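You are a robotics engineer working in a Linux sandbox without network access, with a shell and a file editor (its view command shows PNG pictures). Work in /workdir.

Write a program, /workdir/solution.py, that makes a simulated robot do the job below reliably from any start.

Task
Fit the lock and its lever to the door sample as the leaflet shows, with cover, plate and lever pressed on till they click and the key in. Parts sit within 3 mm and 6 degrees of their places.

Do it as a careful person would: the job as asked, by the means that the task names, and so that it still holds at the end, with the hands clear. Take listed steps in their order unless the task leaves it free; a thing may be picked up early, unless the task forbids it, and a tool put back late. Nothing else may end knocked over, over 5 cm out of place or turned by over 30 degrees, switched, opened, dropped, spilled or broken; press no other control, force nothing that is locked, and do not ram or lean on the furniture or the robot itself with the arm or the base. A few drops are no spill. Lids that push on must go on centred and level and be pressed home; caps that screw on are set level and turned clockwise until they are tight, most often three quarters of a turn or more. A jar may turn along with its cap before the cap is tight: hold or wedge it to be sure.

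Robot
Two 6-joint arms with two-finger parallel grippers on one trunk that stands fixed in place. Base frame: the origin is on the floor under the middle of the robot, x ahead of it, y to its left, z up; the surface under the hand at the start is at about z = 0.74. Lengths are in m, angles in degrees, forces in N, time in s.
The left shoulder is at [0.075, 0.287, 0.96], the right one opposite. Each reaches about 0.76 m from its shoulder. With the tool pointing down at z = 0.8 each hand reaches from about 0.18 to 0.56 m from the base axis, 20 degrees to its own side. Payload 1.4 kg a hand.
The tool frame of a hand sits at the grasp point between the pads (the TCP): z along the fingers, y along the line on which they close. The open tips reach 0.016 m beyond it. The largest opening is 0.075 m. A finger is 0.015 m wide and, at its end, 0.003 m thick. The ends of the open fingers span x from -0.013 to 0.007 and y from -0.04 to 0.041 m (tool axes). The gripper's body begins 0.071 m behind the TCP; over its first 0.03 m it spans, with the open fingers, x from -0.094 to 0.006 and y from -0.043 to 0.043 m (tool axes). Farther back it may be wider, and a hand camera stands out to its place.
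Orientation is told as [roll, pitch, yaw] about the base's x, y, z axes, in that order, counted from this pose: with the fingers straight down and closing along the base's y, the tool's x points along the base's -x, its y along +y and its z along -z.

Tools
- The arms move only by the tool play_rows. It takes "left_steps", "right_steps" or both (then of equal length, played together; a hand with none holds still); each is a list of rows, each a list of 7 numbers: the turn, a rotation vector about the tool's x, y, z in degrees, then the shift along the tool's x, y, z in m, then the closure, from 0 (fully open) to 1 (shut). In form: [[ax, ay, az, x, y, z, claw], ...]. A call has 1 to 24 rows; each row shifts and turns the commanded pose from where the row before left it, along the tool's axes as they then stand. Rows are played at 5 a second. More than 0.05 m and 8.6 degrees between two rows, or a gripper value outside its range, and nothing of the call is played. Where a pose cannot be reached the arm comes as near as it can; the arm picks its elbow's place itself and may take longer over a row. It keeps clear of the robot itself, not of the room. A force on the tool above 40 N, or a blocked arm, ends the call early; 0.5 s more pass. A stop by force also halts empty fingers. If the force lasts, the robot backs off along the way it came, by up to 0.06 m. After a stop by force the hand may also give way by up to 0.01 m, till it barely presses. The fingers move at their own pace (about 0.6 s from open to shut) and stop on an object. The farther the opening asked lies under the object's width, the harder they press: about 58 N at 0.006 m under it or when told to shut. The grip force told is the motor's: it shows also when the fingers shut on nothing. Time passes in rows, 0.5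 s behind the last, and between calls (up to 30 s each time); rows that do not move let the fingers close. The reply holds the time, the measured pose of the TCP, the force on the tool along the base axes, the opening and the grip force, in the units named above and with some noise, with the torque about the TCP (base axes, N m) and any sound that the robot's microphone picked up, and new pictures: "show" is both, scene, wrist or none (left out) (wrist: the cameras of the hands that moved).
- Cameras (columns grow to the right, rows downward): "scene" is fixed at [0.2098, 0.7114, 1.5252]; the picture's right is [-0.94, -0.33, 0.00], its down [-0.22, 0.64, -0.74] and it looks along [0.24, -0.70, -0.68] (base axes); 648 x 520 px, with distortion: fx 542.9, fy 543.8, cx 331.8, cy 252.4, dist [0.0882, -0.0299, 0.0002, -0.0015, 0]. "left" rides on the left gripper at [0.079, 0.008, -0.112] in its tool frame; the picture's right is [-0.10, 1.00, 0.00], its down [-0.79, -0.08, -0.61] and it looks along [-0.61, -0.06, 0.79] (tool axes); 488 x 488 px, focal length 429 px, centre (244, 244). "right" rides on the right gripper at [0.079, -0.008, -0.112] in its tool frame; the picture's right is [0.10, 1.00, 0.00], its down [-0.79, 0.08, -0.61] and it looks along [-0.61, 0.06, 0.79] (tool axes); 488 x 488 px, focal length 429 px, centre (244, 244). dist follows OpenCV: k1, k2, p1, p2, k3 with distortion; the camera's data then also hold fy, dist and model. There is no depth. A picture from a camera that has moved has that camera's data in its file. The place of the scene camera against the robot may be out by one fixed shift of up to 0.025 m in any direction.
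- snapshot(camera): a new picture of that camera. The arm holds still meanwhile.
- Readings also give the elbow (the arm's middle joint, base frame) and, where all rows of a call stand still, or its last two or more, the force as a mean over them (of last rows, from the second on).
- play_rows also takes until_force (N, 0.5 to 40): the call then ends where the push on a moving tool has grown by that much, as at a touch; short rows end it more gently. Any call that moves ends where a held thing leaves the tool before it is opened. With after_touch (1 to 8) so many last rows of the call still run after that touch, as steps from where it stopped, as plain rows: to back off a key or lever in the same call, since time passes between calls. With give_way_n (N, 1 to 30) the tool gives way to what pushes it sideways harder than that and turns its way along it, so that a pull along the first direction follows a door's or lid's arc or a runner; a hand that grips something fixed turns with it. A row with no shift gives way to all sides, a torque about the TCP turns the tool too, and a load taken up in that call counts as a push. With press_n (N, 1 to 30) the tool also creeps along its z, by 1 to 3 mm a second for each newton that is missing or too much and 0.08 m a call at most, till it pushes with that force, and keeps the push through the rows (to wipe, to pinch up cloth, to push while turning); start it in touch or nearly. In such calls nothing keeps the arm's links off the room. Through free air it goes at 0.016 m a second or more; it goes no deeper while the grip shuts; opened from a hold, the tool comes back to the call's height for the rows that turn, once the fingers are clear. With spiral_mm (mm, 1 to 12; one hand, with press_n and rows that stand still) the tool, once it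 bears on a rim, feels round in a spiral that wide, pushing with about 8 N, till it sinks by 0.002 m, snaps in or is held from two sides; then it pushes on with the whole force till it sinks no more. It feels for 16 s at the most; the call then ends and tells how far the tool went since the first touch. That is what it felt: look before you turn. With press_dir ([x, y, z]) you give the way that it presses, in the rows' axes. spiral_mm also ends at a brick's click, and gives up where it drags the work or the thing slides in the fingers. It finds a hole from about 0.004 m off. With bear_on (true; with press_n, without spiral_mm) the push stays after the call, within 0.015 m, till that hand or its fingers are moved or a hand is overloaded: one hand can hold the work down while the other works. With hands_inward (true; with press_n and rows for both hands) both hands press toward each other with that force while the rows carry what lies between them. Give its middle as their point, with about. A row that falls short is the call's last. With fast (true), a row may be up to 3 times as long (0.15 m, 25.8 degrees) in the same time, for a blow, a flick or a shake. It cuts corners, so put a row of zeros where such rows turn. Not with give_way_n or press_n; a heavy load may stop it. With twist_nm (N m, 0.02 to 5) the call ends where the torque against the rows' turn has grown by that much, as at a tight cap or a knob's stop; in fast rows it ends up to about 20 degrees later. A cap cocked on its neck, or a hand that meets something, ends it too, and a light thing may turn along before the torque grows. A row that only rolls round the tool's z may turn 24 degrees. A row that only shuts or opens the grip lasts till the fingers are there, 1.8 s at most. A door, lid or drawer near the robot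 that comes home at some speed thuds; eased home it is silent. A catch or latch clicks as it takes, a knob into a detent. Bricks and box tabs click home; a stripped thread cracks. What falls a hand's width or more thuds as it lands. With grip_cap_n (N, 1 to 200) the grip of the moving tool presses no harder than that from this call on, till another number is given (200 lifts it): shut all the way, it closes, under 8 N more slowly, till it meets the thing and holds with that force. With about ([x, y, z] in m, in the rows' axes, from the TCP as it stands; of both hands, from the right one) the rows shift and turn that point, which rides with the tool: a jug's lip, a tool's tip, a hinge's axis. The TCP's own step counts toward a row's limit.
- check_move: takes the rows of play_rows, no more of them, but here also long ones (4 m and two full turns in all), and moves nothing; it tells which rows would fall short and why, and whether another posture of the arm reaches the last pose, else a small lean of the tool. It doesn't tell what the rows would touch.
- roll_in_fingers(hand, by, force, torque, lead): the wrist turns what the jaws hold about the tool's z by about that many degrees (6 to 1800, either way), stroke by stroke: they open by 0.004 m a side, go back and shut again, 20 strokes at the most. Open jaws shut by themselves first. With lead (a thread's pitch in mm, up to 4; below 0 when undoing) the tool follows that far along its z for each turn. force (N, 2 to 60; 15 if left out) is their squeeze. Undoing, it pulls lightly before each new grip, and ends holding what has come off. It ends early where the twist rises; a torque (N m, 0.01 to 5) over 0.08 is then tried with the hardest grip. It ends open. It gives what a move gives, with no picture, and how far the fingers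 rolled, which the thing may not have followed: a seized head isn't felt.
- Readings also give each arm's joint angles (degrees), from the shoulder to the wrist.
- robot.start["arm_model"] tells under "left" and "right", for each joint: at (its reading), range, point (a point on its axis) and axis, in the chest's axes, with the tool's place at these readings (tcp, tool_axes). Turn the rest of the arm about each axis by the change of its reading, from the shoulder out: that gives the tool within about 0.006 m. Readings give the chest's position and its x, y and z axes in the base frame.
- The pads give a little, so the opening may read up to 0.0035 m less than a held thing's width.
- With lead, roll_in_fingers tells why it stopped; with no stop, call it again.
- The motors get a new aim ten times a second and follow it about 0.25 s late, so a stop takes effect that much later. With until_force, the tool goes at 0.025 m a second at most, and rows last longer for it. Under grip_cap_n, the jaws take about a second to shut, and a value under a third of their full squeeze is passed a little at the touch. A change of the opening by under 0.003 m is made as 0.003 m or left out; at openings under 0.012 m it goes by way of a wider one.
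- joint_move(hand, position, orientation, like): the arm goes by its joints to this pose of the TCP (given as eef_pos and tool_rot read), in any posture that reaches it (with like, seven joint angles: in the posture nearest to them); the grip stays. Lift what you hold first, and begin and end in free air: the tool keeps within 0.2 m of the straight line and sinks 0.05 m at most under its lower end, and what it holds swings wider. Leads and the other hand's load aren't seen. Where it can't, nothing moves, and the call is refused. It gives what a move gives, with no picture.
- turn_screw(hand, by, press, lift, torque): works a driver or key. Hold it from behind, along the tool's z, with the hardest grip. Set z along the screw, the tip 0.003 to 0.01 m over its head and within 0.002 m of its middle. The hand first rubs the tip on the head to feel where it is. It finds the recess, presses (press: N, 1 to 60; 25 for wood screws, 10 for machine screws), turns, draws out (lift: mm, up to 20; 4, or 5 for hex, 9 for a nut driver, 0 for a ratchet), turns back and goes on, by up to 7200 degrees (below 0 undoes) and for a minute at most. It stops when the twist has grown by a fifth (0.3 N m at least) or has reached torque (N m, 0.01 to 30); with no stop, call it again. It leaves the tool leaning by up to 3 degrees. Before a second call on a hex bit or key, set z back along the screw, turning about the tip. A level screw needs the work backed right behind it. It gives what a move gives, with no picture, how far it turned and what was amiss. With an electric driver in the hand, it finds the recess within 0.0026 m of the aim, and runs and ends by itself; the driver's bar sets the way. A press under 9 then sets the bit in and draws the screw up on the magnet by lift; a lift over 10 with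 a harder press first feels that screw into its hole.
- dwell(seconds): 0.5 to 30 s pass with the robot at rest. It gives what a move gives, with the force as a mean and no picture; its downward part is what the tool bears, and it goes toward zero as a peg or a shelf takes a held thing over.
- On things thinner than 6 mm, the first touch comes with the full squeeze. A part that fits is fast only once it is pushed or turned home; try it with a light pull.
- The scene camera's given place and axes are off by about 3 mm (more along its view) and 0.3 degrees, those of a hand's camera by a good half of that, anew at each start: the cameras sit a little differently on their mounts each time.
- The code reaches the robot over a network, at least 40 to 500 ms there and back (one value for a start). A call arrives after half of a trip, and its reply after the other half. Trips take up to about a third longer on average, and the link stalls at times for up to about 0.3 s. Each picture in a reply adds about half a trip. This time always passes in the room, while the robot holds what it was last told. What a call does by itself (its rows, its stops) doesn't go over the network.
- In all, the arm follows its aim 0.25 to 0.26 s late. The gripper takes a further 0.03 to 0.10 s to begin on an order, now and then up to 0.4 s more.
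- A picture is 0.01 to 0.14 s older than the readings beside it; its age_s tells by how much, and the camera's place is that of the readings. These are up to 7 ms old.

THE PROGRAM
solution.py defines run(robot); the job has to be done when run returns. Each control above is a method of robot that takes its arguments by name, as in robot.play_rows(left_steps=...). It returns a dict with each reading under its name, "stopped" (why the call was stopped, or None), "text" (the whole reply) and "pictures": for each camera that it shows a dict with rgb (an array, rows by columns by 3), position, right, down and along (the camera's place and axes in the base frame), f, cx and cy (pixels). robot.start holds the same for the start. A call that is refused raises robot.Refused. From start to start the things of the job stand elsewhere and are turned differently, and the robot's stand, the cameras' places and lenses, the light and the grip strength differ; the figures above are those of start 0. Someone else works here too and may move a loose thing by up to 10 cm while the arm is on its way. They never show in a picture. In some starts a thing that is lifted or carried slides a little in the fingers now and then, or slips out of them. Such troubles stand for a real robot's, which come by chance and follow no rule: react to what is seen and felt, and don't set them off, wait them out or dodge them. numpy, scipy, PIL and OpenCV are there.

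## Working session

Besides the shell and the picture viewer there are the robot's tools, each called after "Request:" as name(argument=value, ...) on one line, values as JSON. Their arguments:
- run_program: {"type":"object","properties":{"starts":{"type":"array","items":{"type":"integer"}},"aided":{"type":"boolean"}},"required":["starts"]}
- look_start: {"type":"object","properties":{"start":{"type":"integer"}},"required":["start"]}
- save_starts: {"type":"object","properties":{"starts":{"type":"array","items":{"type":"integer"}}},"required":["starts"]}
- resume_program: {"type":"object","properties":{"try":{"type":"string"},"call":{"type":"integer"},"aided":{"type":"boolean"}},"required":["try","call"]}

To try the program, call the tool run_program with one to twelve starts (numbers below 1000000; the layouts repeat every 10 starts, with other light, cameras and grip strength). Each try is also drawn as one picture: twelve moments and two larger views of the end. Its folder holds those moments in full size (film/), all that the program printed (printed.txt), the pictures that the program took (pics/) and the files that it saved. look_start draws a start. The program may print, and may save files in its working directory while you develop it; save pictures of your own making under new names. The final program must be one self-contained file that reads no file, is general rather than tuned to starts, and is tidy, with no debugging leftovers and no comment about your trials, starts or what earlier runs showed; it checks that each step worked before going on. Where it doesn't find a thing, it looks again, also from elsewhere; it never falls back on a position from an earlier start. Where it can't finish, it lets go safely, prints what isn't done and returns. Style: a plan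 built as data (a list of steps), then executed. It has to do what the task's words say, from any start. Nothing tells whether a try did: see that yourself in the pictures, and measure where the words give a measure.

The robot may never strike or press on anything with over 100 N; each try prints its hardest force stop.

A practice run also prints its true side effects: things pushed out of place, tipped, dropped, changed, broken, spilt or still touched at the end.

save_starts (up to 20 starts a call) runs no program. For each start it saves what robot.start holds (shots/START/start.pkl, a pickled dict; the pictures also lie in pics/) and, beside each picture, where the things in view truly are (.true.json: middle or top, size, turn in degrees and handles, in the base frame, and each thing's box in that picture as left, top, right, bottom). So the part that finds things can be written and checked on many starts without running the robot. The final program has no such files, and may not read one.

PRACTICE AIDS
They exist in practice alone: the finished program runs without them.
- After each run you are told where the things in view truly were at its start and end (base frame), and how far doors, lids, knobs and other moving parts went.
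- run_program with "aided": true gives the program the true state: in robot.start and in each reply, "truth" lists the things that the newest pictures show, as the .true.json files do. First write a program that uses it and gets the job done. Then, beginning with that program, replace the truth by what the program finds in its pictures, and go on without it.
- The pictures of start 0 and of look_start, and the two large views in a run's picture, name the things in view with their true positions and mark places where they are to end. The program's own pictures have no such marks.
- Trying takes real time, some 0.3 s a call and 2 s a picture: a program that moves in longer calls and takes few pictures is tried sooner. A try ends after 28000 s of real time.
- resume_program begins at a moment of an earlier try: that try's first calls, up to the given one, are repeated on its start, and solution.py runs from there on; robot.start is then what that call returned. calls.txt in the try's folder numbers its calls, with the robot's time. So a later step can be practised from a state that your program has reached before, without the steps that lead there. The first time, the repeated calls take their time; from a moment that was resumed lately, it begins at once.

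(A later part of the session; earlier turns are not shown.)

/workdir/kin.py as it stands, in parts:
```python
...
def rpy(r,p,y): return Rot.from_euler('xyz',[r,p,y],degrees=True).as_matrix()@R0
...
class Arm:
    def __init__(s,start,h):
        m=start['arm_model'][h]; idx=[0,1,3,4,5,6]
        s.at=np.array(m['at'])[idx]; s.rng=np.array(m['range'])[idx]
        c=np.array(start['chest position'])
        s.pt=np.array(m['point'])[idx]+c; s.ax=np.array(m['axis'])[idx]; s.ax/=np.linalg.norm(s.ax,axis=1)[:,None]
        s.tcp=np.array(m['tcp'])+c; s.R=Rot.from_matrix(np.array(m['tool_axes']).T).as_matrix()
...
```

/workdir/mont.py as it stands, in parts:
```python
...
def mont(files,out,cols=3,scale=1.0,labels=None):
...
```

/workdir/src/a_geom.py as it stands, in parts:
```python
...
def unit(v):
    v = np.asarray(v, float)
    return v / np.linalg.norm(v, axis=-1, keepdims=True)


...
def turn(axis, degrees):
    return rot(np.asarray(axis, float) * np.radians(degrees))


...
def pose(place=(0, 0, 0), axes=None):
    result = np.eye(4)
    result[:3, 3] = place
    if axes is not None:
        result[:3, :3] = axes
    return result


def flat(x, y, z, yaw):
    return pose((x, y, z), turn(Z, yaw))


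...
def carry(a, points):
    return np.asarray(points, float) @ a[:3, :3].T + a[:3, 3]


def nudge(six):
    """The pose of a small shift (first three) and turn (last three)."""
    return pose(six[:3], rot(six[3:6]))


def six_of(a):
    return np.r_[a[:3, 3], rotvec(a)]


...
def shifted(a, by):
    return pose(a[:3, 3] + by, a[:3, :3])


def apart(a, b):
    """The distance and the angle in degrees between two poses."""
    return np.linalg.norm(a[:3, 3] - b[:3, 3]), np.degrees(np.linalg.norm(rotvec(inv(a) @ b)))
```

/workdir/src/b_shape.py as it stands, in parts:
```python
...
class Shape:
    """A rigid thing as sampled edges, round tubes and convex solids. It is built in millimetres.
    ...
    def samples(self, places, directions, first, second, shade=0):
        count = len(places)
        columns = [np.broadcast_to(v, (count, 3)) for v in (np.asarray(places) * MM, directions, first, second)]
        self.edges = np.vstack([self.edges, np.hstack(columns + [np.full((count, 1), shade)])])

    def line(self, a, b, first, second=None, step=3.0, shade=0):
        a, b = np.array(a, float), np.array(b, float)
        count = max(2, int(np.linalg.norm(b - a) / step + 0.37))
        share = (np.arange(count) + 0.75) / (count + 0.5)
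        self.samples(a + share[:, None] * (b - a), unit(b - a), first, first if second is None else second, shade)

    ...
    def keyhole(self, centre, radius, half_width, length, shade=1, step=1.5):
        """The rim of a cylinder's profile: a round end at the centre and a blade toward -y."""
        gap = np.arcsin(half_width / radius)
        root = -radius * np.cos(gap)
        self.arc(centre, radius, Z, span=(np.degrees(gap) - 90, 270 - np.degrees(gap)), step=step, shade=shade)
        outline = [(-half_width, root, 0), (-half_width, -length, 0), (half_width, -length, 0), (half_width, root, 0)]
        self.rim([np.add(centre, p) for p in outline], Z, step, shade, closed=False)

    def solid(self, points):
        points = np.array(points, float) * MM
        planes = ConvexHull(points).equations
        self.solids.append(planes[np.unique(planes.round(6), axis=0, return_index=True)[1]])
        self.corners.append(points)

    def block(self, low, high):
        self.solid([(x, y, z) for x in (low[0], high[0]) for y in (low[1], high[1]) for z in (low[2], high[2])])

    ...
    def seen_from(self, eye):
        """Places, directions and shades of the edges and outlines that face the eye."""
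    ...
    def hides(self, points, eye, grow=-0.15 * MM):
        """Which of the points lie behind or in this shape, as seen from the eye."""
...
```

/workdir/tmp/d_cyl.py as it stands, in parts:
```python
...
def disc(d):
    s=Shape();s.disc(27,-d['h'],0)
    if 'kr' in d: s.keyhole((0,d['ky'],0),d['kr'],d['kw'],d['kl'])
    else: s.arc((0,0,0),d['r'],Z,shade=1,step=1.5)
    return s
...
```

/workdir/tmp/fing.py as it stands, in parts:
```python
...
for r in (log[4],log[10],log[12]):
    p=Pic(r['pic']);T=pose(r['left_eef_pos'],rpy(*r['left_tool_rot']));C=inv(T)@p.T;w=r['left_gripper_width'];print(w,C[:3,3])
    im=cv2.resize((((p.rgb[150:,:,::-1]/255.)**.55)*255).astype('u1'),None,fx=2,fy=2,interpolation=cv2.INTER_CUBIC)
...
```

View /workdir/tmp/a.png

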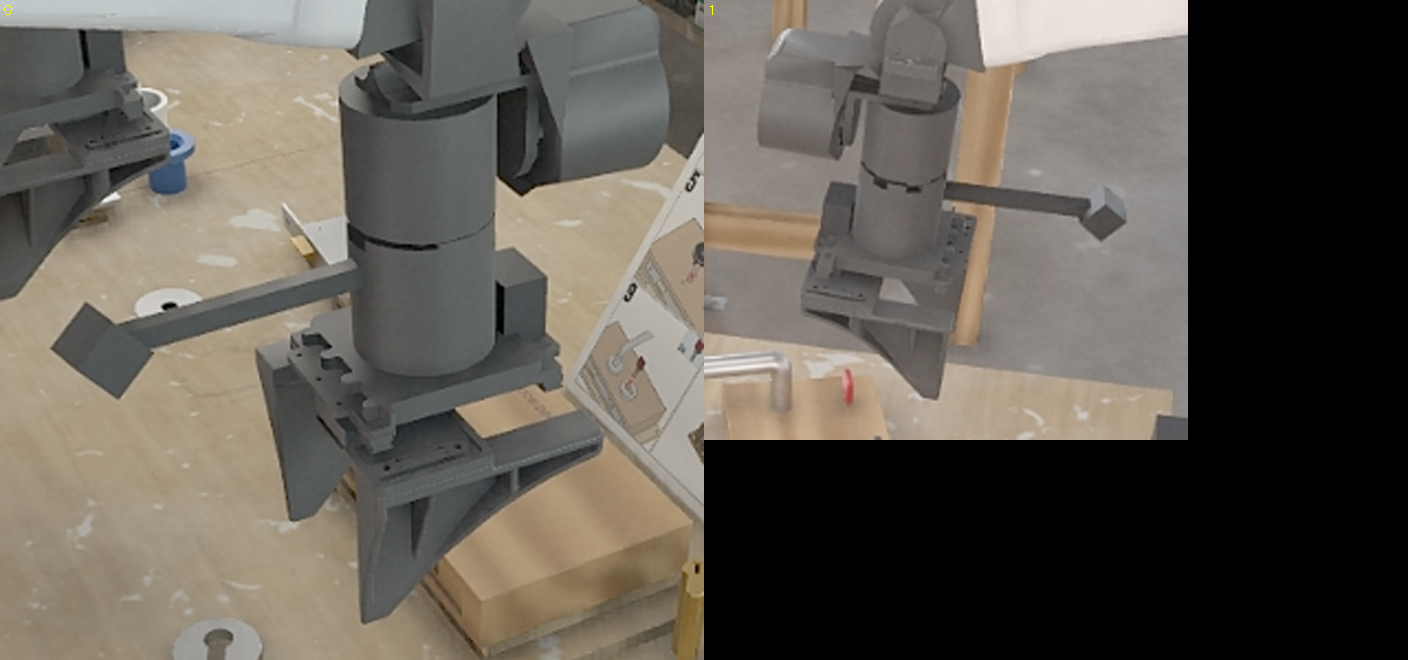

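```bash
cd /workdir; cat > src/c_models.py <<'E'


# ---------------------------------------------------------------- the things of the job
# All share the axes of the door sample: x into the door from its edge, y from the keyhole
# toward the spindle, z up.

def door_shape():
    """Origin: the middle of the spindle hole in the upper face."""
    s = Shape()
    s.box((-55.1, -169, -39.6), (94, 109.9, 0), step=6)
    s.arc((0, 0, 0), 7.7, Z, shade=1, step=1.5)
    for x in (-19, 19):
        s.arc((x, 0, 0), 3.55, Z, shade=1, step=1.5)
    s.keyhole((0, -72, 0), 9, 5.5, 25)
    s.rim([(-55.1, 88.5, -30.4), (-55.1, -148.5, -30.4), (-55.1, -148.5, -9.2), (-55.1, 88.5, -9.2)], -X, 6)
    return s


def mortise_shape():
    """The mouth of the empty mortise, in the door's frame."""
    s = Shape()
    s.rim([(-51.9, 53.1, -12.2), (-51.9, 53.1, -27.4), (-51.9, -113.1, -27.4), (-51.9, -113.1, -12.2)],
          -X, 4, shade=1, closed=False)
    return s


def door_with_mortise():
    s = door_shape()
    s.edges = np.vstack([s.edges, mortise_shape().edges])
    s.solids.pop()
    s.block((-51.9, -169, -39.6), (94, 109.9, 0))
    s.block((-55.1, -169, -9.2), (-51.9, 109.9, 0))
    s.block((-55.1, -169, -39.6), (-51.9, 109.9, -30.4))
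    return s


def lock_shape():
    """Origin: the middle of the square hole, halfway through the case."""
    s = Shape()
    s.box((-55, -147.5, -9.8), (-52, 87.5, 9.8), step=5)
    s.box((-52, -112.3, -7), (24.7, 52.3, 7), step=4, without=("-x",))
    s.keyhole((0, -72, 7), 8.9, 5.4, 24.9)
    s.arc((0, 0, 7), 10.6, Z)
    s.rim([(-4.2, -4.2, 7), (4.2, -4.2, 7), (4.2, 4.2, 7), (-4.2, 4.2, 7)], Z, 2, shade=1)
    s.rim([(-55.2, -59, -4.5), (-55.2, -94, -4.5), (-55.2, -94, 4.5), (-55.2, -59, 4.5)], -X, 2.5)
    s.block((-66, 9, -6), (-55, 38, 6))
    angles = np.arange(10)[:, None] * np.pi / 5
    out = np.cos(angles) * Y + np.sin(angles) * Z
    for y in (73.7, -133.7):
        s.samples((-55.1, y, 0) + 2.8 * out, np.cross(-X, out), -X, -X, shade=1)
    return s


def holder_shape():
    """Origin: the middle of the upper face."""
    s = Shape()
    s.box((-70, -100, -29.5), (69.5, 99.7, 0), step=5)
    s.keyhole((-40, 25, 0), 9.1, 5.6, 25.2)
    return s


def cylinder_shape():
    """Origin: the mouth of the keyway."""
    s = Shape()
    outline = [(-5, -6.9), (-5, -21.5), (-2, -24.5), (2, -24.5), (5, -21.5), (5, -6.9)]
    sides = list(zip(outline, outline[1:]))
    normals = [unit((b[1] - a[1], a[0] - b[0], 0)) for a, b in sides]
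    for z, face in ((0, Z), (-65.4, -Z)):
        s.arc((0, 0, z), 8.5, face, wall=True, span=(-54, 234), step=1.5)
        for (a, b), normal in zip(sides, normals):
            s.line((*a, z), (*b, z), face, normal, 1.5)
    for corner, first, second in zip(outline, normals[:1] + normals, normals + normals[-1:]):
        s.line((*corner, -65.4), (*corner, 0), first, second, 4)
    s.rod((0, 0, -65.4), (0, 0, 0), 8.5, step=3)
    s.solid([(*corner, z) for corner in outline for z in (0, -65.4)])
    s.rim([(-2.1, -5.3, 0), (2.1, -5.3, 0), (2.1, 5.3, 0), (-2.1, 5.3, 0)], Z, 1.5)
    cam = [(-6.9, -28.8), (-16, -28.8), (-16, -37.6), (-6.9, -37.6)]
    for side in (-1, 1):
        s.rim([(5.05 * side, y, z) for y, z in cam[::side]], side * X, 1.5, shade=1)
    return s


def spindle_shape():
    """Origin: the middle of the upper end."""
    s = Shape()
    s.box((-4, -4, -90.3), (4, 4, -1.7), step=2.5, without=("-z", "+z"))
    for end, shoulder, face in ((0, -1.7, Z), (-92, -90.3, -Z)):
        for k in range(4):
            out, along = turn(Z, 90 * k)[:, :2].T
            s.line(4 * (out - along) + shoulder * Z, 4 * (out + along) + shoulder * Z, out, unit(out + face), 1.5)
            s.line(2.6 * (out - along) + end * Z, 2.6 * (out + along) + end * Z, face, unit(out + face), 1.5)
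    return s


def rose_shape():
    """Origin: the middle of the upper face."""
    s = Shape()
    s.disc(24.9, -7.8, 0)
    s.arc((0, 0, 0), 6.2, Z, step=1.5)
    for x in (-19, 19):
        s.rod((x, 0, -17), (x, 0, -7.8), 3, step=1.2)
    return s


def cover_shape():
    """Origin: the middle of the upper face."""
    s = Shape()
    s.disc(27, -8.9, 0)
    s.arc((0, 0, 0), 6.3, Z, shade=1, step=1.3)
    return s


def plate_shape():
    """Origin: the middle of the upper face."""
    s = Shape()
    s.disc(27, -8.9, 0)
    s.keyhole((0, 8.1, 0), 9, 5.5, 25.2)
    return s


def lever_shape():
    """Origin: the mouth of the socket."""
    s = Shape()
    s.arc((0, 0, 0), 9.45, -Z, wall=True, step=1.5)
    s.rod((0, 0, 0), (0, 0, 37), 9.45)
    s.rod((14, 0, 50.5), (121, 0, 50.5), 9.45, step=3)
    s.rod((1, 0, 39), (12, 0, 49.5), 9.45, outline=False)
    return s


def key_shape():
    """Origin: the middle of the head's upper edge."""
    s = Shape()
    s.box((-2.6, -12.3, -22.5), (2.6, 12.3, -0.2), step=1.5)
    s.box((-1.2, -4.5, -54), (1.2, 4.5, -27), step=2, without=("-z", "+z"))
    return s


def finger_shape(opening):
    """The fingers and the gripper's body in the tool frame, with edges near the tips."""
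    s = Shape()
    for side in (-1, 1):
        def at(x, out, z):
            return x, side * (opening / MM / 2 + out), z
        s.line(at(6.5, 2.9, 14.5), at(6.5, 7.6, -8), X, step=1.5)
        s.line(at(6.5, 9.0, -12), at(6.5, 17.5, -32), X, step=2)
        s.line(at(6.5, 0, 16), at(6.5, 2.5, 16), X, step=1)
        s.line(at(5, 0, 15.5), at(-2, 0, 14.8), -side * Y, step=1)
        s.line(at(-6, 0, 10.5), at(-29, 0, -21), -side * Y, step=2)
        pad = [at(6.5, 0, 16), at(-4, 0, 15), at(-22, 0, -10), at(6.5, 0, -10)]
        s.solid(pad + [at(6.5, 2.6, 16), at(-4, 2.6, 15), at(-22, 3, -10), at(6.5, 8, -10)])
        s.solid(pad[2:] + [at(-22, 3, -10), at(6.5, 8, -10), at(6.5, 24, -45), at(6.5, 27, -66),
                           at(6.5, 0, -66), at(-60, 0, -66), at(-60, 27, -66)])
    s.block((-94, -65, -101), (9, 65, -62))
    return s
E
cat > src/d_vision.py <<'E'


# ---------------------------------------------------------------- pictures

class Picture:
    """A hand camera's picture with its edge strengths and the fingers that block part of it."""

    def __init__(self, data, opening):
        self.rgb = data["rgb"]
        self.focal = data["f"]
        self.centre = np.array([data["cx"], data["cy"]]) - 0.5
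        self.size = np.array(self.rgb.shape[1::-1])
        axes = Rotation.from_matrix(np.c_[data["right"], data["down"], data["along"]]).as_matrix()
        self.read = pose(data["position"], axes)
        self.fingers = finger_shape(opening)
        self.blockers = []
        self.smooth = cv2.GaussianBlur(self.rgb.astype(np.float32), (0, 0), 0.7)
        self.level = cv2.GaussianBlur(self.smooth.mean(2), (0, 0), 4) + 25
        dx, dy = (cv2.Sobel(self.smooth, -1, *k, scale=1 / 8) / self.level[..., None] for k in ((1, 0), (0, 1)))
        self.slopes = dx, dy
        self.faint = max(0.012, 1.6 * np.median(np.sqrt((dx * dx + dy * dy).sum(2))[:170]))
        self.fields = {}

    def pixels(self, points):
        return self.centre + self.focal * points[..., :2] / np.maximum(points[..., 2:], 0.01)

    def field(self, blur):
        """Per pixel: the edges' doubled direction and the way in which it gets brighter, both bounded."""
        if blur not in self.fields:
            dx, dy = self.slopes
            power = (dx * dx + dy * dy).sum(2) + (2 * self.faint) ** 2
            rise = 1 / np.sqrt(3 * (power + (4 * self.faint) ** 2))
            planes = [(dx * dx - dy * dy).sum(2) / power, 2 * (dx * dy).sum(2) / power,
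                      dx.sum(2) * rise, dy.sum(2) * rise]
            self.fields[blur] = cv2.GaussianBlur(np.dstack(planes).astype(np.float32), (0, 0), blur)
        return self.fields[blur]

    def unblocked(self, points, blockers=()):
        """Which points, given in the camera's frame, are in the picture and not behind something."""
        pixels = self.pixels(points)
        free = (points[:, 2] > 0.03) & (pixels > 3).all(1) & (pixels < self.size - 4).all(1)
        for shape, place, grow in [*self.blockers, *blockers]:
            back = inv(place)
            free[free] = ~shape.hides(carry(back, points[free]), back[:3, 3], grow)
        return free

    def project(self, shape, place, blockers=(), clip=True):
        """Points, pixels, edge normals and shades of a shape that stands at `place` in the camera's frame."""
        eye = inv(place)[:3, 3]
        edges = shape.seen_from(eye)
        total = ~shape.hides(edges[:, :3], eye)
        edges = edges[total]
        if clip:
            edges = edges[self.unblocked(carry(place, edges[:, :3]), blockers)]
        pixels = self.pixels(carry(place, edges[:, :3]))
        along = unit(self.pixels(carry(place, edges[:, :3] + 1e-4 * edges[:, 3:6])) - pixels + 1e-12)
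        return edges[:, :3], pixels, np.c_[along[:, 1], -along[:, 0]], edges[:, 6]

    def crossings(self, pixels, normals, shades, reach, most=5):
        """Offsets and strengths of the strongest edges that lie across each normal, within reach."""
        steps = np.arange(-reach - 1, reach + 1.01, 0.5)
        along = np.c_[-normals[:, 1], normals[:, 0]]
        profile = 0
        for k in (-1.5, 0, 1.5):
            grid = ((pixels + k * along)[:, None] + steps[None, :, None] * normals[:, None]).astype(np.float32)
            profile = profile + cv2.remap(self.smooth, grid, None, cv2.INTER_CUBIC, borderMode=cv2.BORDER_REPLICATE)
        level = self.level[pixels[:, 1].astype(int), pixels[:, 0].astype(int)]
        slope = (profile[:, 2:] - profile[:, :-2]) / (3 * level[:, None, None])
        size = np.linalg.norm(slope, axis=2)
        before, here, after = size[:, :-2], size[:, 1:-1], size[:, 2:]
        peak = (here > after) & (here >= before) & ~((shades[:, None] > 0) & (slope[:, 1:-1].sum(2) > 0))
        offsets = steps[2:-2] + 0.25 * (before - after) / np.minimum(before - 2 * here + after, -1e-9)
        order = np.argsort(-here * peak, axis=1)[:, :most]
        here, peak, offsets = (np.take_along_axis(v, order, 1) for v in (here, peak, offsets))
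        strength = peak * here ** 2 / (here ** 2 + (1.5 * self.faint) ** 2) * (0.75 + 0.25 * here / (here + 0.1))
        return np.where(peak, offsets, 0), strength


class Fit:
    """Where a shape stands in a camera's frame, how well its edges agree, and what they tell."""

    def __init__(self, place, quality=0.0, count=0, information=None):
        self.place, self.quality, self.count, self.information = place, quality, count, information

    def good(self, quality=0.42, count=30):
        return self.quality >= quality and self.count >= count


def pixel_slopes(picture, place, points, normals):
    """How far each edge point moves along its normal as the shape shifts and turns in its own frame."""
    seen = carry(place, points)
    pull = picture.focal / seen[:, 2:] * np.c_[normals, -(normals * seen[:, :2]).sum(1) / seen[:, 2]]
    pull = pull @ place[:3, :3]
    return np.c_[pull, np.cross(points, pull)]


def refine(picture, shape, start, expected, stiffness, blockers=(), reach=6.0):
    """Draws a shape onto the picture's edges, first loosely, then tightly, held by a prior pose."""
    place = start
    for reach, widths in ((reach, np.geomspace(reach / 2, 1.0, 6)), (3.0, (1.0, 0.8, 0.6, 0.5, 0.5))):
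        points, pixels, normals, shades = picture.project(shape, place, blockers)
        if len(points) < 8:
            return Fit(place)
        offsets, strength = picture.crossings(pixels, normals, shades, reach)
        for width in widths:
            misses = offsets - ((picture.pixels(carry(place, points)) - pixels) * normals).sum(1)[:, None]
            likely = strength * np.exp(-0.5 * (misses / width) ** 2)
            share = likely / (likely.sum(1, keepdims=True) + 0.12)
            slopes = pixel_slopes(picture, place, points, normals)
            scale = 1 / (2.0 * width) ** 2
            information = scale * (slopes.T * share.sum(1)) @ slopes
            pull = scale * slopes.T @ (share * misses).sum(1) - stiffness @ six_of(inv(expected) @ place)
            place = place @ nudge(np.linalg.solve(information + stiffness, pull))
    quality = (strength * np.exp(-0.5 * (misses / 0.7) ** 2)).max(1).mean()
    return Fit(place, quality, len(points), information)


def spread(shift_mm, turn_degrees):
    """The covariance of a pose with these standard deviations along and about its axes."""
    return np.diag(np.r_[np.broadcast_to(shift_mm, 3) * MM, np.radians(np.broadcast_to(turn_degrees, 3))] ** 2)


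def agreement(picture, blur, pixels, normals, shades, free):
    """The mean agreement of edge samples with the picture, for many placings at once."""
    columns, rows = (np.clip(pixels[..., k] + 0.5, 0, picture.size[k] - 1).astype(np.int32) for k in (0, 1))
    nx, ny = normals[..., 0], normals[..., 1]
    weights = np.stack([nx * nx - ny * ny, 2 * nx * ny, -1.5 * nx * shades, -1.5 * ny * shades], -1)
    values = np.einsum("...k,...k->...", picture.field(blur)[rows, columns], weights.astype(np.float32))
    visible = free[rows, columns]
    return (values * visible).sum(-1) / np.maximum(visible.sum(-1), 0.7 * len(shades))


def fit_near(picture, shape, expected, covariance, blockers=(), tries=4):
    """The best fit of a shape near an expected pose. Starts are drawn from the pose's covariance."""
    stiffness = np.linalg.inv(covariance)
    points, pixels, normals, shades = picture.project(shape, expected, blockers)
    if len(points) < 8:
        return Fit(expected)
    slopes = pixel_slopes(picture, expected, points, normals)
    reach = np.sqrt(np.mean(np.einsum("ij,jk,ik->i", slopes, covariance, slopes)))
    starts = [expected]
    if reach > 1.5:
        keep = slice(None, None, max(1, len(points) // 110))
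        random = np.random.default_rng(0)
        root = np.linalg.cholesky(covariance)
        draws, free = np.zeros((1, 6)), np.ones(picture.size[::-1], bool)
        for size, blur in ((1.2, 3.0), (0.5, 2.0), (0.25, 1.2), (0.12, 1.2)):
            draws = np.repeat(draws, 900 // len(draws), 0)
            draws = draws + size * random.normal(size=draws.shape)
            moves = draws @ root.T
            moved = points[keep] @ Rotation.from_rotvec(moves[:, 3:]).as_matrix().transpose(0, 2, 1) + moves[:, None, :3]
            score = agreement(picture, blur, picture.pixels(carry(expected, moved)), normals[keep], shades[keep], free)
            draws = draws[np.argsort(0.001 * (draws ** 2).sum(1) - score)[:15]]
        starts += [expected @ nudge(root @ draw) for draw in draws[:tries - 1]]
    fits = [refine(picture, shape, start, expected, stiffness, blockers, np.clip(2 * reach, 3, 7) if k == 0 else 4.0)
            for k, start in enumerate(starts)]

    def merit(fit):
        off = six_of(inv(expected) @ fit.place)
        return fit.quality * min(1, fit.count / (0.8 * len(points))) - 0.002 * off @ stiffness @ off
    return max(fits, key=merit)


def sweep(picture, camera, shape, resting, area, yaws, step, most=4):
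    """Likely world poses of a shape that rests as `resting` says, anywhere in the area (x0, x1, y0, y1)."""
    rows, columns = np.mgrid[0:picture.size[1]:4, 0:picture.size[0]:4] + 2.0
    rays = np.c_[(np.c_[columns.ravel(), rows.ravel()] - picture.centre) / picture.focal, np.ones(rows.size)]
    free = picture.unblocked(0.2 * rays).reshape(rows.shape).repeat(4, 0).repeat(4, 1)
    back = inv(camera)
    tile = 20 * step
    offsets = np.stack(np.meshgrid(*[(np.arange(20) - 9.5) * step] * 2, [0.0]), -1).reshape(-1, 3)
    found = []
    for x in np.arange(area[0] + tile / 2, area[1] + tile / 2, tile):
        for y in np.arange(area[2] + tile / 2, area[3] + tile / 2, tile):
            middles = carry(back, offsets[::7] + (x, y, resting[2, 3]))
            if not picture.unblocked(middles).any():
                continue
            blur = float(np.clip(np.round(step * picture.focal / middles[:, 2].mean() * 1.2) / 2, 1, 4))
            for yaw in yaws:
                place = flat(x, y, 0, yaw) @ resting
                points, _, normals, shades = picture.project(shape, back @ place, clip=False)
                keep = slice(None, None, max(1, len(points) // 70))
                seen = carry(back @ place, points[keep])[None] + (offsets @ back[:3, :3].T)[:, None]
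                score = agreement(picture, blur, picture.pixels(seen.astype(np.float32)), normals[keep], shades[keep], free)
                found.append((score.max() * np.sqrt(blur), shifted(place, offsets[score.argmax()])))
    found.sort(key=lambda entry: -entry[0])
    best = []
    for score, place in found[:60]:
        if len(best) < most and all(np.dot(apart(place, other), (100, 0.05)) > 1.2 for _, other in best):
            best.append((score, place))
    return best
E
cat > dev.py <<'E'
import glob,pickle,sys,json,time
for _f in sorted(glob.glob('/workdir/src/*.py')): exec(compile(open(_f).read(),_f,'exec'))
sys.path.insert(0,'/workdir');import mont
np.set_printoptions(precision=2,suppress=True,linewidth=200)
def draw(pic,items,k=2,crop=None,gamma=1.0):
    im=cv2.resize((((pic.rgb[:,:,::-1]/255.)**gamma)*255).astype('u1'),None,fx=k,fy=k,interpolation=cv2.INTER_CUBIC);U=[]
    for it in items:
        P,u,n,sh=pic.project(it[0],it[1],it[2] if len(it)>2 else ())
        if not len(u): continue
        o,s=pic.crossings(u,n,sh,3);g=(s*np.exp(-.5*(o/.7)**2)).max(1);U.append(u)
        for a,gg in zip(u,g): cv2.circle(im,tuple(((a+.5)*k*8-4).astype(int)),8,(0,255,0) if gg>.4 else (0,0,255),-1,cv2.LINE_AA,3)
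    if crop:
        c=((U[0].min(0)+U[0].max(0))/2*k).astype(int) if U else np.array([244*k,200*k]);x0=np.clip(c[0]-crop[0]//2,0,488*k-crop[0]);y0=np.clip(c[1]-crop[1]//2,0,488*k-crop[1])
        return im[y0:y0+crop[1],x0:x0+crop[0]]
    return im
def truth(s):
    d={}
    for ss in (s%10,s%10+10):
      for c in ['scene','left','right']:
        for t in json.load(open(f'/workdir/shots/{ss}/pics/000_{c}.true.json'))['things']: d[t['name']]=t
    return d
E
cat > tmp/t_fing.py <<'E'
exec(open('/workdir/dev.py').read())
from kin import rpy
ims=[]
for s in range(10,20):
    st,log=pickle.load(open(f'runs/007_start{s}/log.pkl','rb'));out=[]
    for i in (0,1,4,10,12,5,8,9):
        r=log[i];h=r['hand'];p=Picture(r['pic'],r[h+'_gripper_width']);M=inv(p.read)@pose(r[h+'_eef_pos'],rpy(*r[h+'_tool_rot']))
        sh=finger_shape(r[h+'_gripper_width']);sh.solids=[]
        f=fit_near(p,sh,M,spread(2.5,0.1));out.append('%s%.2f'%((six_of(inv(M)@f.place)[:3]*1e3).round(1),f.quality))
        if s in(13,15) and i in(4,12,9): ims.append(draw(p,[(sh,f.place)],2,(640,330)))
    print(s,' '.join(out).replace('  ',' '))
mont.mont(ims,'tmp/a.png',3,1)
E
python3 tmp/t_fing.py
```

```text
10 [-1.4 -1.7 1. ]0.50 [-0.3 -2.5 0.9]0.47 [-0.8 -1.4 0.8]0.45 [-0.5 -1.1 0.7]0.59 [ 1.1 -0.9 -3.9]0.66 [ 0.2 -1.  0.3]0.58 [-0. -1.3 0.7]0.50 [ 0.1 -2.  0.9]0.57
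11 [-0.7 0.7 0.4]0.55 [-1.1 0.3 1.2]0.55 [-0.2 1.3 1.5]0.56 [-1.3 1.5 1.3]0.63 [-0.2 1.7 -2.2]0.66 [-2.4 -0.7 2.7]0.59 [-2. -1.1 1.7]0.48 [-1.9 -0.4 2.2]0.57
12 [-0.3 -1.9 1.7]0.61 [ 0.2 -1.6 1.6]0.59 [-0.8 -0.9 1.9]0.57 [-1.4 -0.9 3. ]0.59 [ 0.2 -0.6 -1.4]0.71 [-0.9 0.  0.6]0.51 [-0.4 -0.3 0.9]0.53 [ 0.6 -0.7 1.3]0.56
13 [ 0.7 -1.5 0.4]0.63 [ 0.2 -1.8 0.3]0.56 [ 1.2 -1.3 0.4]0.62 [ 1.2 -1.3 -0.6]0.65 [ 0.7 -1.3 -1.2]0.66 [-4.5 1.8 1.9]0.54 [-4.4 1.3 2.2]0.46 [-4.8 1.6 2.3]0.55
14 [-2.6 -0.4 5.2]0.53 [-2.3 -0.9 5.1]0.58 [-3. -1.5 5. ]0.56 [-2.3 -1.5 3.6]0.59 [-0.3 -1.4 -1.9]0.65 [-2.5 -1.9 0.4]0.53 [-2.9 -1.8 0.2]0.48 [-2.6 -1.7 0.3]0.57
15 [0.6 1.8 2.6]0.62 [0.7 2.2 1.9]0.55 [0.6 1.5 3.1]0.61 [0.3 1.9 1.3]0.57 [0.8 2. 0.3]0.70 [-2.5 -1.  0.5]0.56 [-1.4 -1.1 1.9]0.49 [-2. -1.7 0.9]0.58
16 [-2.8 1.8 3.4]0.53 [-2.3 1.9 3.3]0.52 [-3.  1.4 3.9]0.52 [-2.6 1.6 2.3]0.62 [-1.4 1.5 -2. ]0.64 [-2.6 0.8 1.3]0.51 [-2.3 1.9 1.5]0.47 [-2.4 1.1 1.8]0.52
17 [-1.6 0.9 2.7]0.57 [-1.5 1.1 2.5]0.53 [-1.8 0.6 3.7]0.59 [-1.3 0.7 1.1]0.63 [-1.8 0.5 1.7]0.63 [-1.4 4.2 0.8]0.52 [-2.5 3.3 1. ]0.48 [-2.3 3.6 0.5]0.52
18 [-0.4 -1.4 0.6]0.60 [ 0.1 -1.3 0.4]0.54 [ 0. -0.7 1.5]0.63 [-0.2 -0.9 1.3]0.64 [ 0. -1.1 -0.3]0.67 [ 0.9 -1.1 -0.1]0.58 [ 1.2 -0.9 -0.4]0.53 [ 2. -1.3 0.2]0.57
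19 [-1.8 -0.1 4.7]0.51 [-2. -1.1 5.4]0.57 [-2.2 1.  5.5]0.56 [-1.8 0.5 3.5]0.60 [-0.5 0.8 -0.3]0.61 [-4.5 0.5 6.3]0.53 [-3.5 -0.7 6.8]0.49 [-4.5 0.3 7.4]0.55
```

View /workdir/tmp/a.png

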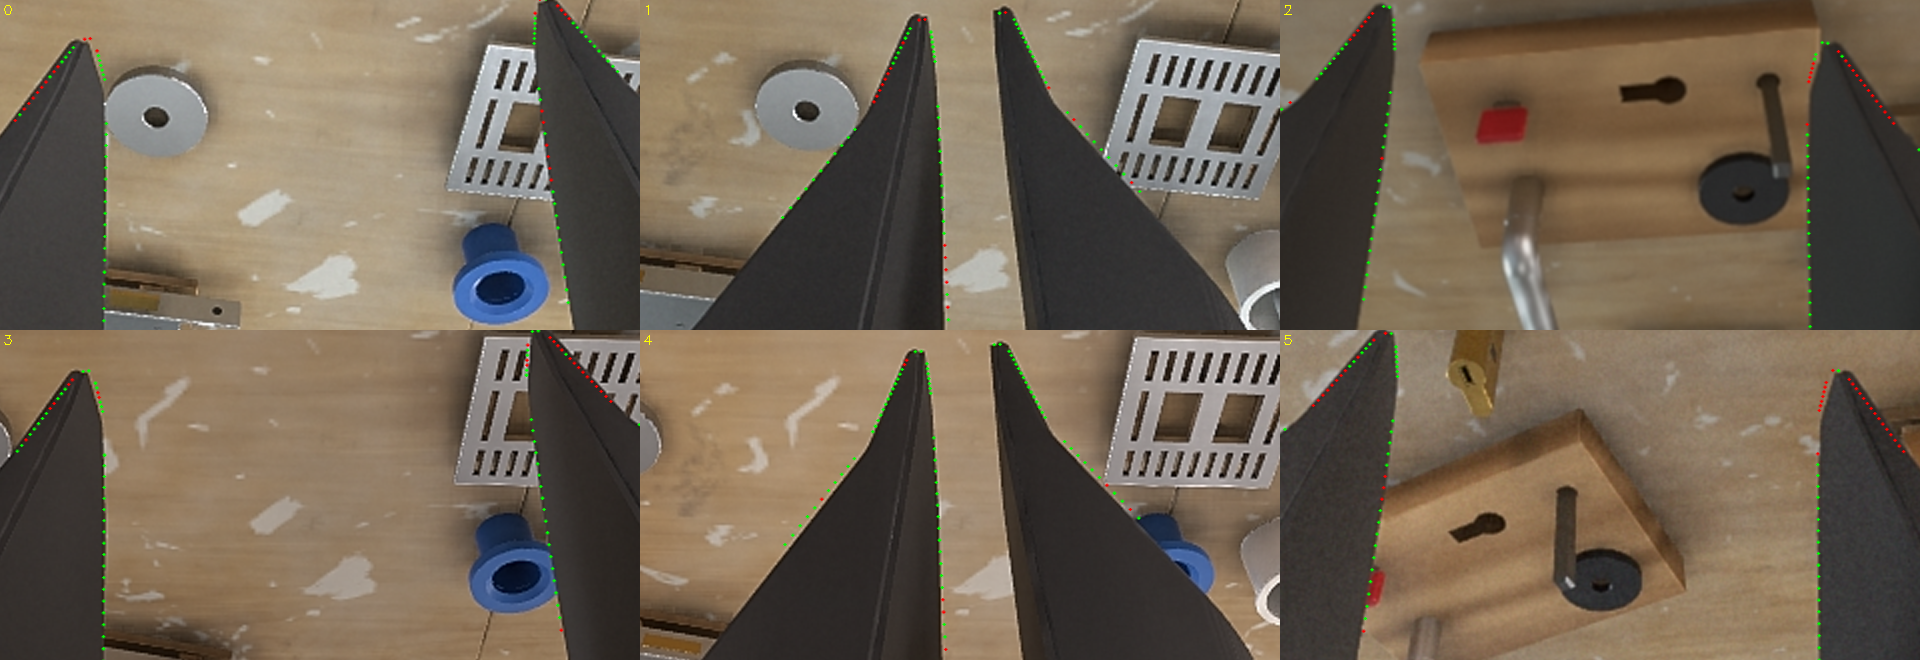

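```bash
cd /workdir && ls -la . src tmp runs | head -100
```

```text
.:
total 56
drwxr-xr-x  9 agent agent 4096 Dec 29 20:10 .
drwxr-xr-x 22 root  root  4096 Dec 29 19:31 ..
drwxr-xr-x  2 agent agent 4096 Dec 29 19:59 __pycache__
-rw-r--r--  1 agent agent 1194 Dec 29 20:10 dev.py
-rw-r--r--  1 agent agent 1829 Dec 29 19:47 kin.py
-rw-r--r--  1 agent agent  794 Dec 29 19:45 mont.py
drwxr-xr-x  2 agent agent 4096 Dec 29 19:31 pics
drwxr-xr-x 18 agent agent 4096 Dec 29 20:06 runs
drwxr-xr-x 22 agent agent 4096 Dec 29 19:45 shots
-rw-r--r--  1 agent agent  923 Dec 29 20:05 solution.py
drwxr-xr-x  2 agent agent 4096 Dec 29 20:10 src
drwxr-xr-x  3 agent agent 4096 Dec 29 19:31 start0
drwxr-xr-x  2 agent agent 4096 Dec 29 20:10 tmp

runs:
total 72
drwxr-xr-x 18 agent agent 4096 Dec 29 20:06 .
drwxr-xr-x  9 agent agent 4096 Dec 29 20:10 ..
drwxr-xr-x  3 agent agent 4096 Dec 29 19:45 002_start1
drwxr-xr-x  4 agent agent 4096 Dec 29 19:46 003_start0
drwxr-xr-x  4 agent agent 4096 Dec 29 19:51 004_start0
drwxr-xr-x  4 agent agent 4096 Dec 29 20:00 005_start0
drwxr-xr-x  4 agent agent 4096 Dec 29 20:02 006_start0
drwxr-xr-x  4 agent agent 4096 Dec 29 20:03 006_start3
drwxr-xr-x  4 agent agent 4096 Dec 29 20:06 007_start10
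drwxr-xr-x  4 agent agent 4096 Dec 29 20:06 007_start11
drwxr-xr-x  4 agent agent 4096 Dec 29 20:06 007_start12
drwxr-xr-x  4 agent agent 4096 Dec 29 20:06 007_start13
drwxr-xr-x  4 agent agent 4096 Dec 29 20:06 007_start14
drwxr-xr-x  4 agent agent 4096 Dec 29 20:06 007_start15
drwxr-xr-x  4 agent agent 4096 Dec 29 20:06 007_start16
drwxr-xr-x  4 agent agent 4096 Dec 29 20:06 007_start17
drwxr-xr-x  4 agent agent 4096 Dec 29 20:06 007_start18
drwxr-xr-x  4 agent agent 4096 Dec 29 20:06 007_start19

src:
total 40
drwxr-xr-x 2 agent agent  4096 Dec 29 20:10 .
drwxr-xr-x 9 agent agent  4096 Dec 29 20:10 ..
-rw-r--r-- 1 agent agent  1738 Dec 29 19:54 a_geom.py
-rw-r--r-- 1 agent agent  6023 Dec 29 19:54 b_shape.py
-rw-r--r-- 1 agent agent  5860 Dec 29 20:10 c_models.py
-rw-r--r-- 1 agent agent 10835 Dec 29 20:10 d_vision.py

tmp:
total 2368
drwxr-xr-x 2 agent agent    4096 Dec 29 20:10 .
drwxr-xr-x 9 agent agent    4096 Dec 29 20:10 ..
-rw-r--r-- 1 agent agent 1464656 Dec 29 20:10 a.png
-rw-r--r-- 1 agent agent     967 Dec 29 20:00 an1.py
-rw-r--r-- 1 agent agent  879090 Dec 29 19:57 b.png
-rw-r--r-- 1 agent agent    1176 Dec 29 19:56 cal0.py
-rw-r--r-- 1 agent agent    1983 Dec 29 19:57 d_cyl.py
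-rw-r--r-- 1 agent agent    1516 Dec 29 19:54 d_door.py
-rw-r--r-- 1 agent agent    1418 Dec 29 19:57 d_hold.py
-rw-r--r-- 1 agent agent    1522 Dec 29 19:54 d_lock.py
-rw-r--r-- 1 agent agent    5377 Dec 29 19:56 dims.py
-rw-r--r-- 1 agent agent    2396 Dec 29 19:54 doorMs.pkl
-rw-r--r-- 1 agent agent    2396 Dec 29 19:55 doorMs1.0.pkl
-rw-r--r-- 1 agent agent    2396 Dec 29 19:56 doorMs1.5.pkl
-rw-r--r-- 1 agent agent    2396 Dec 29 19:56 doorMs2.2.pkl
-rw-r--r-- 1 agent agent    1839 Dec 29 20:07 fing.py
-rw-r--r-- 1 agent agent     776 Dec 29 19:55 lockMs.pkl
-rw-r--r-- 1 agent agent    1022 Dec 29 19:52 o.py
-rw-r--r-- 1 agent agent     664 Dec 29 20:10 t_fing.py
-rw-r--r-- 1 agent agent    1603 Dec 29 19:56 x.py
```

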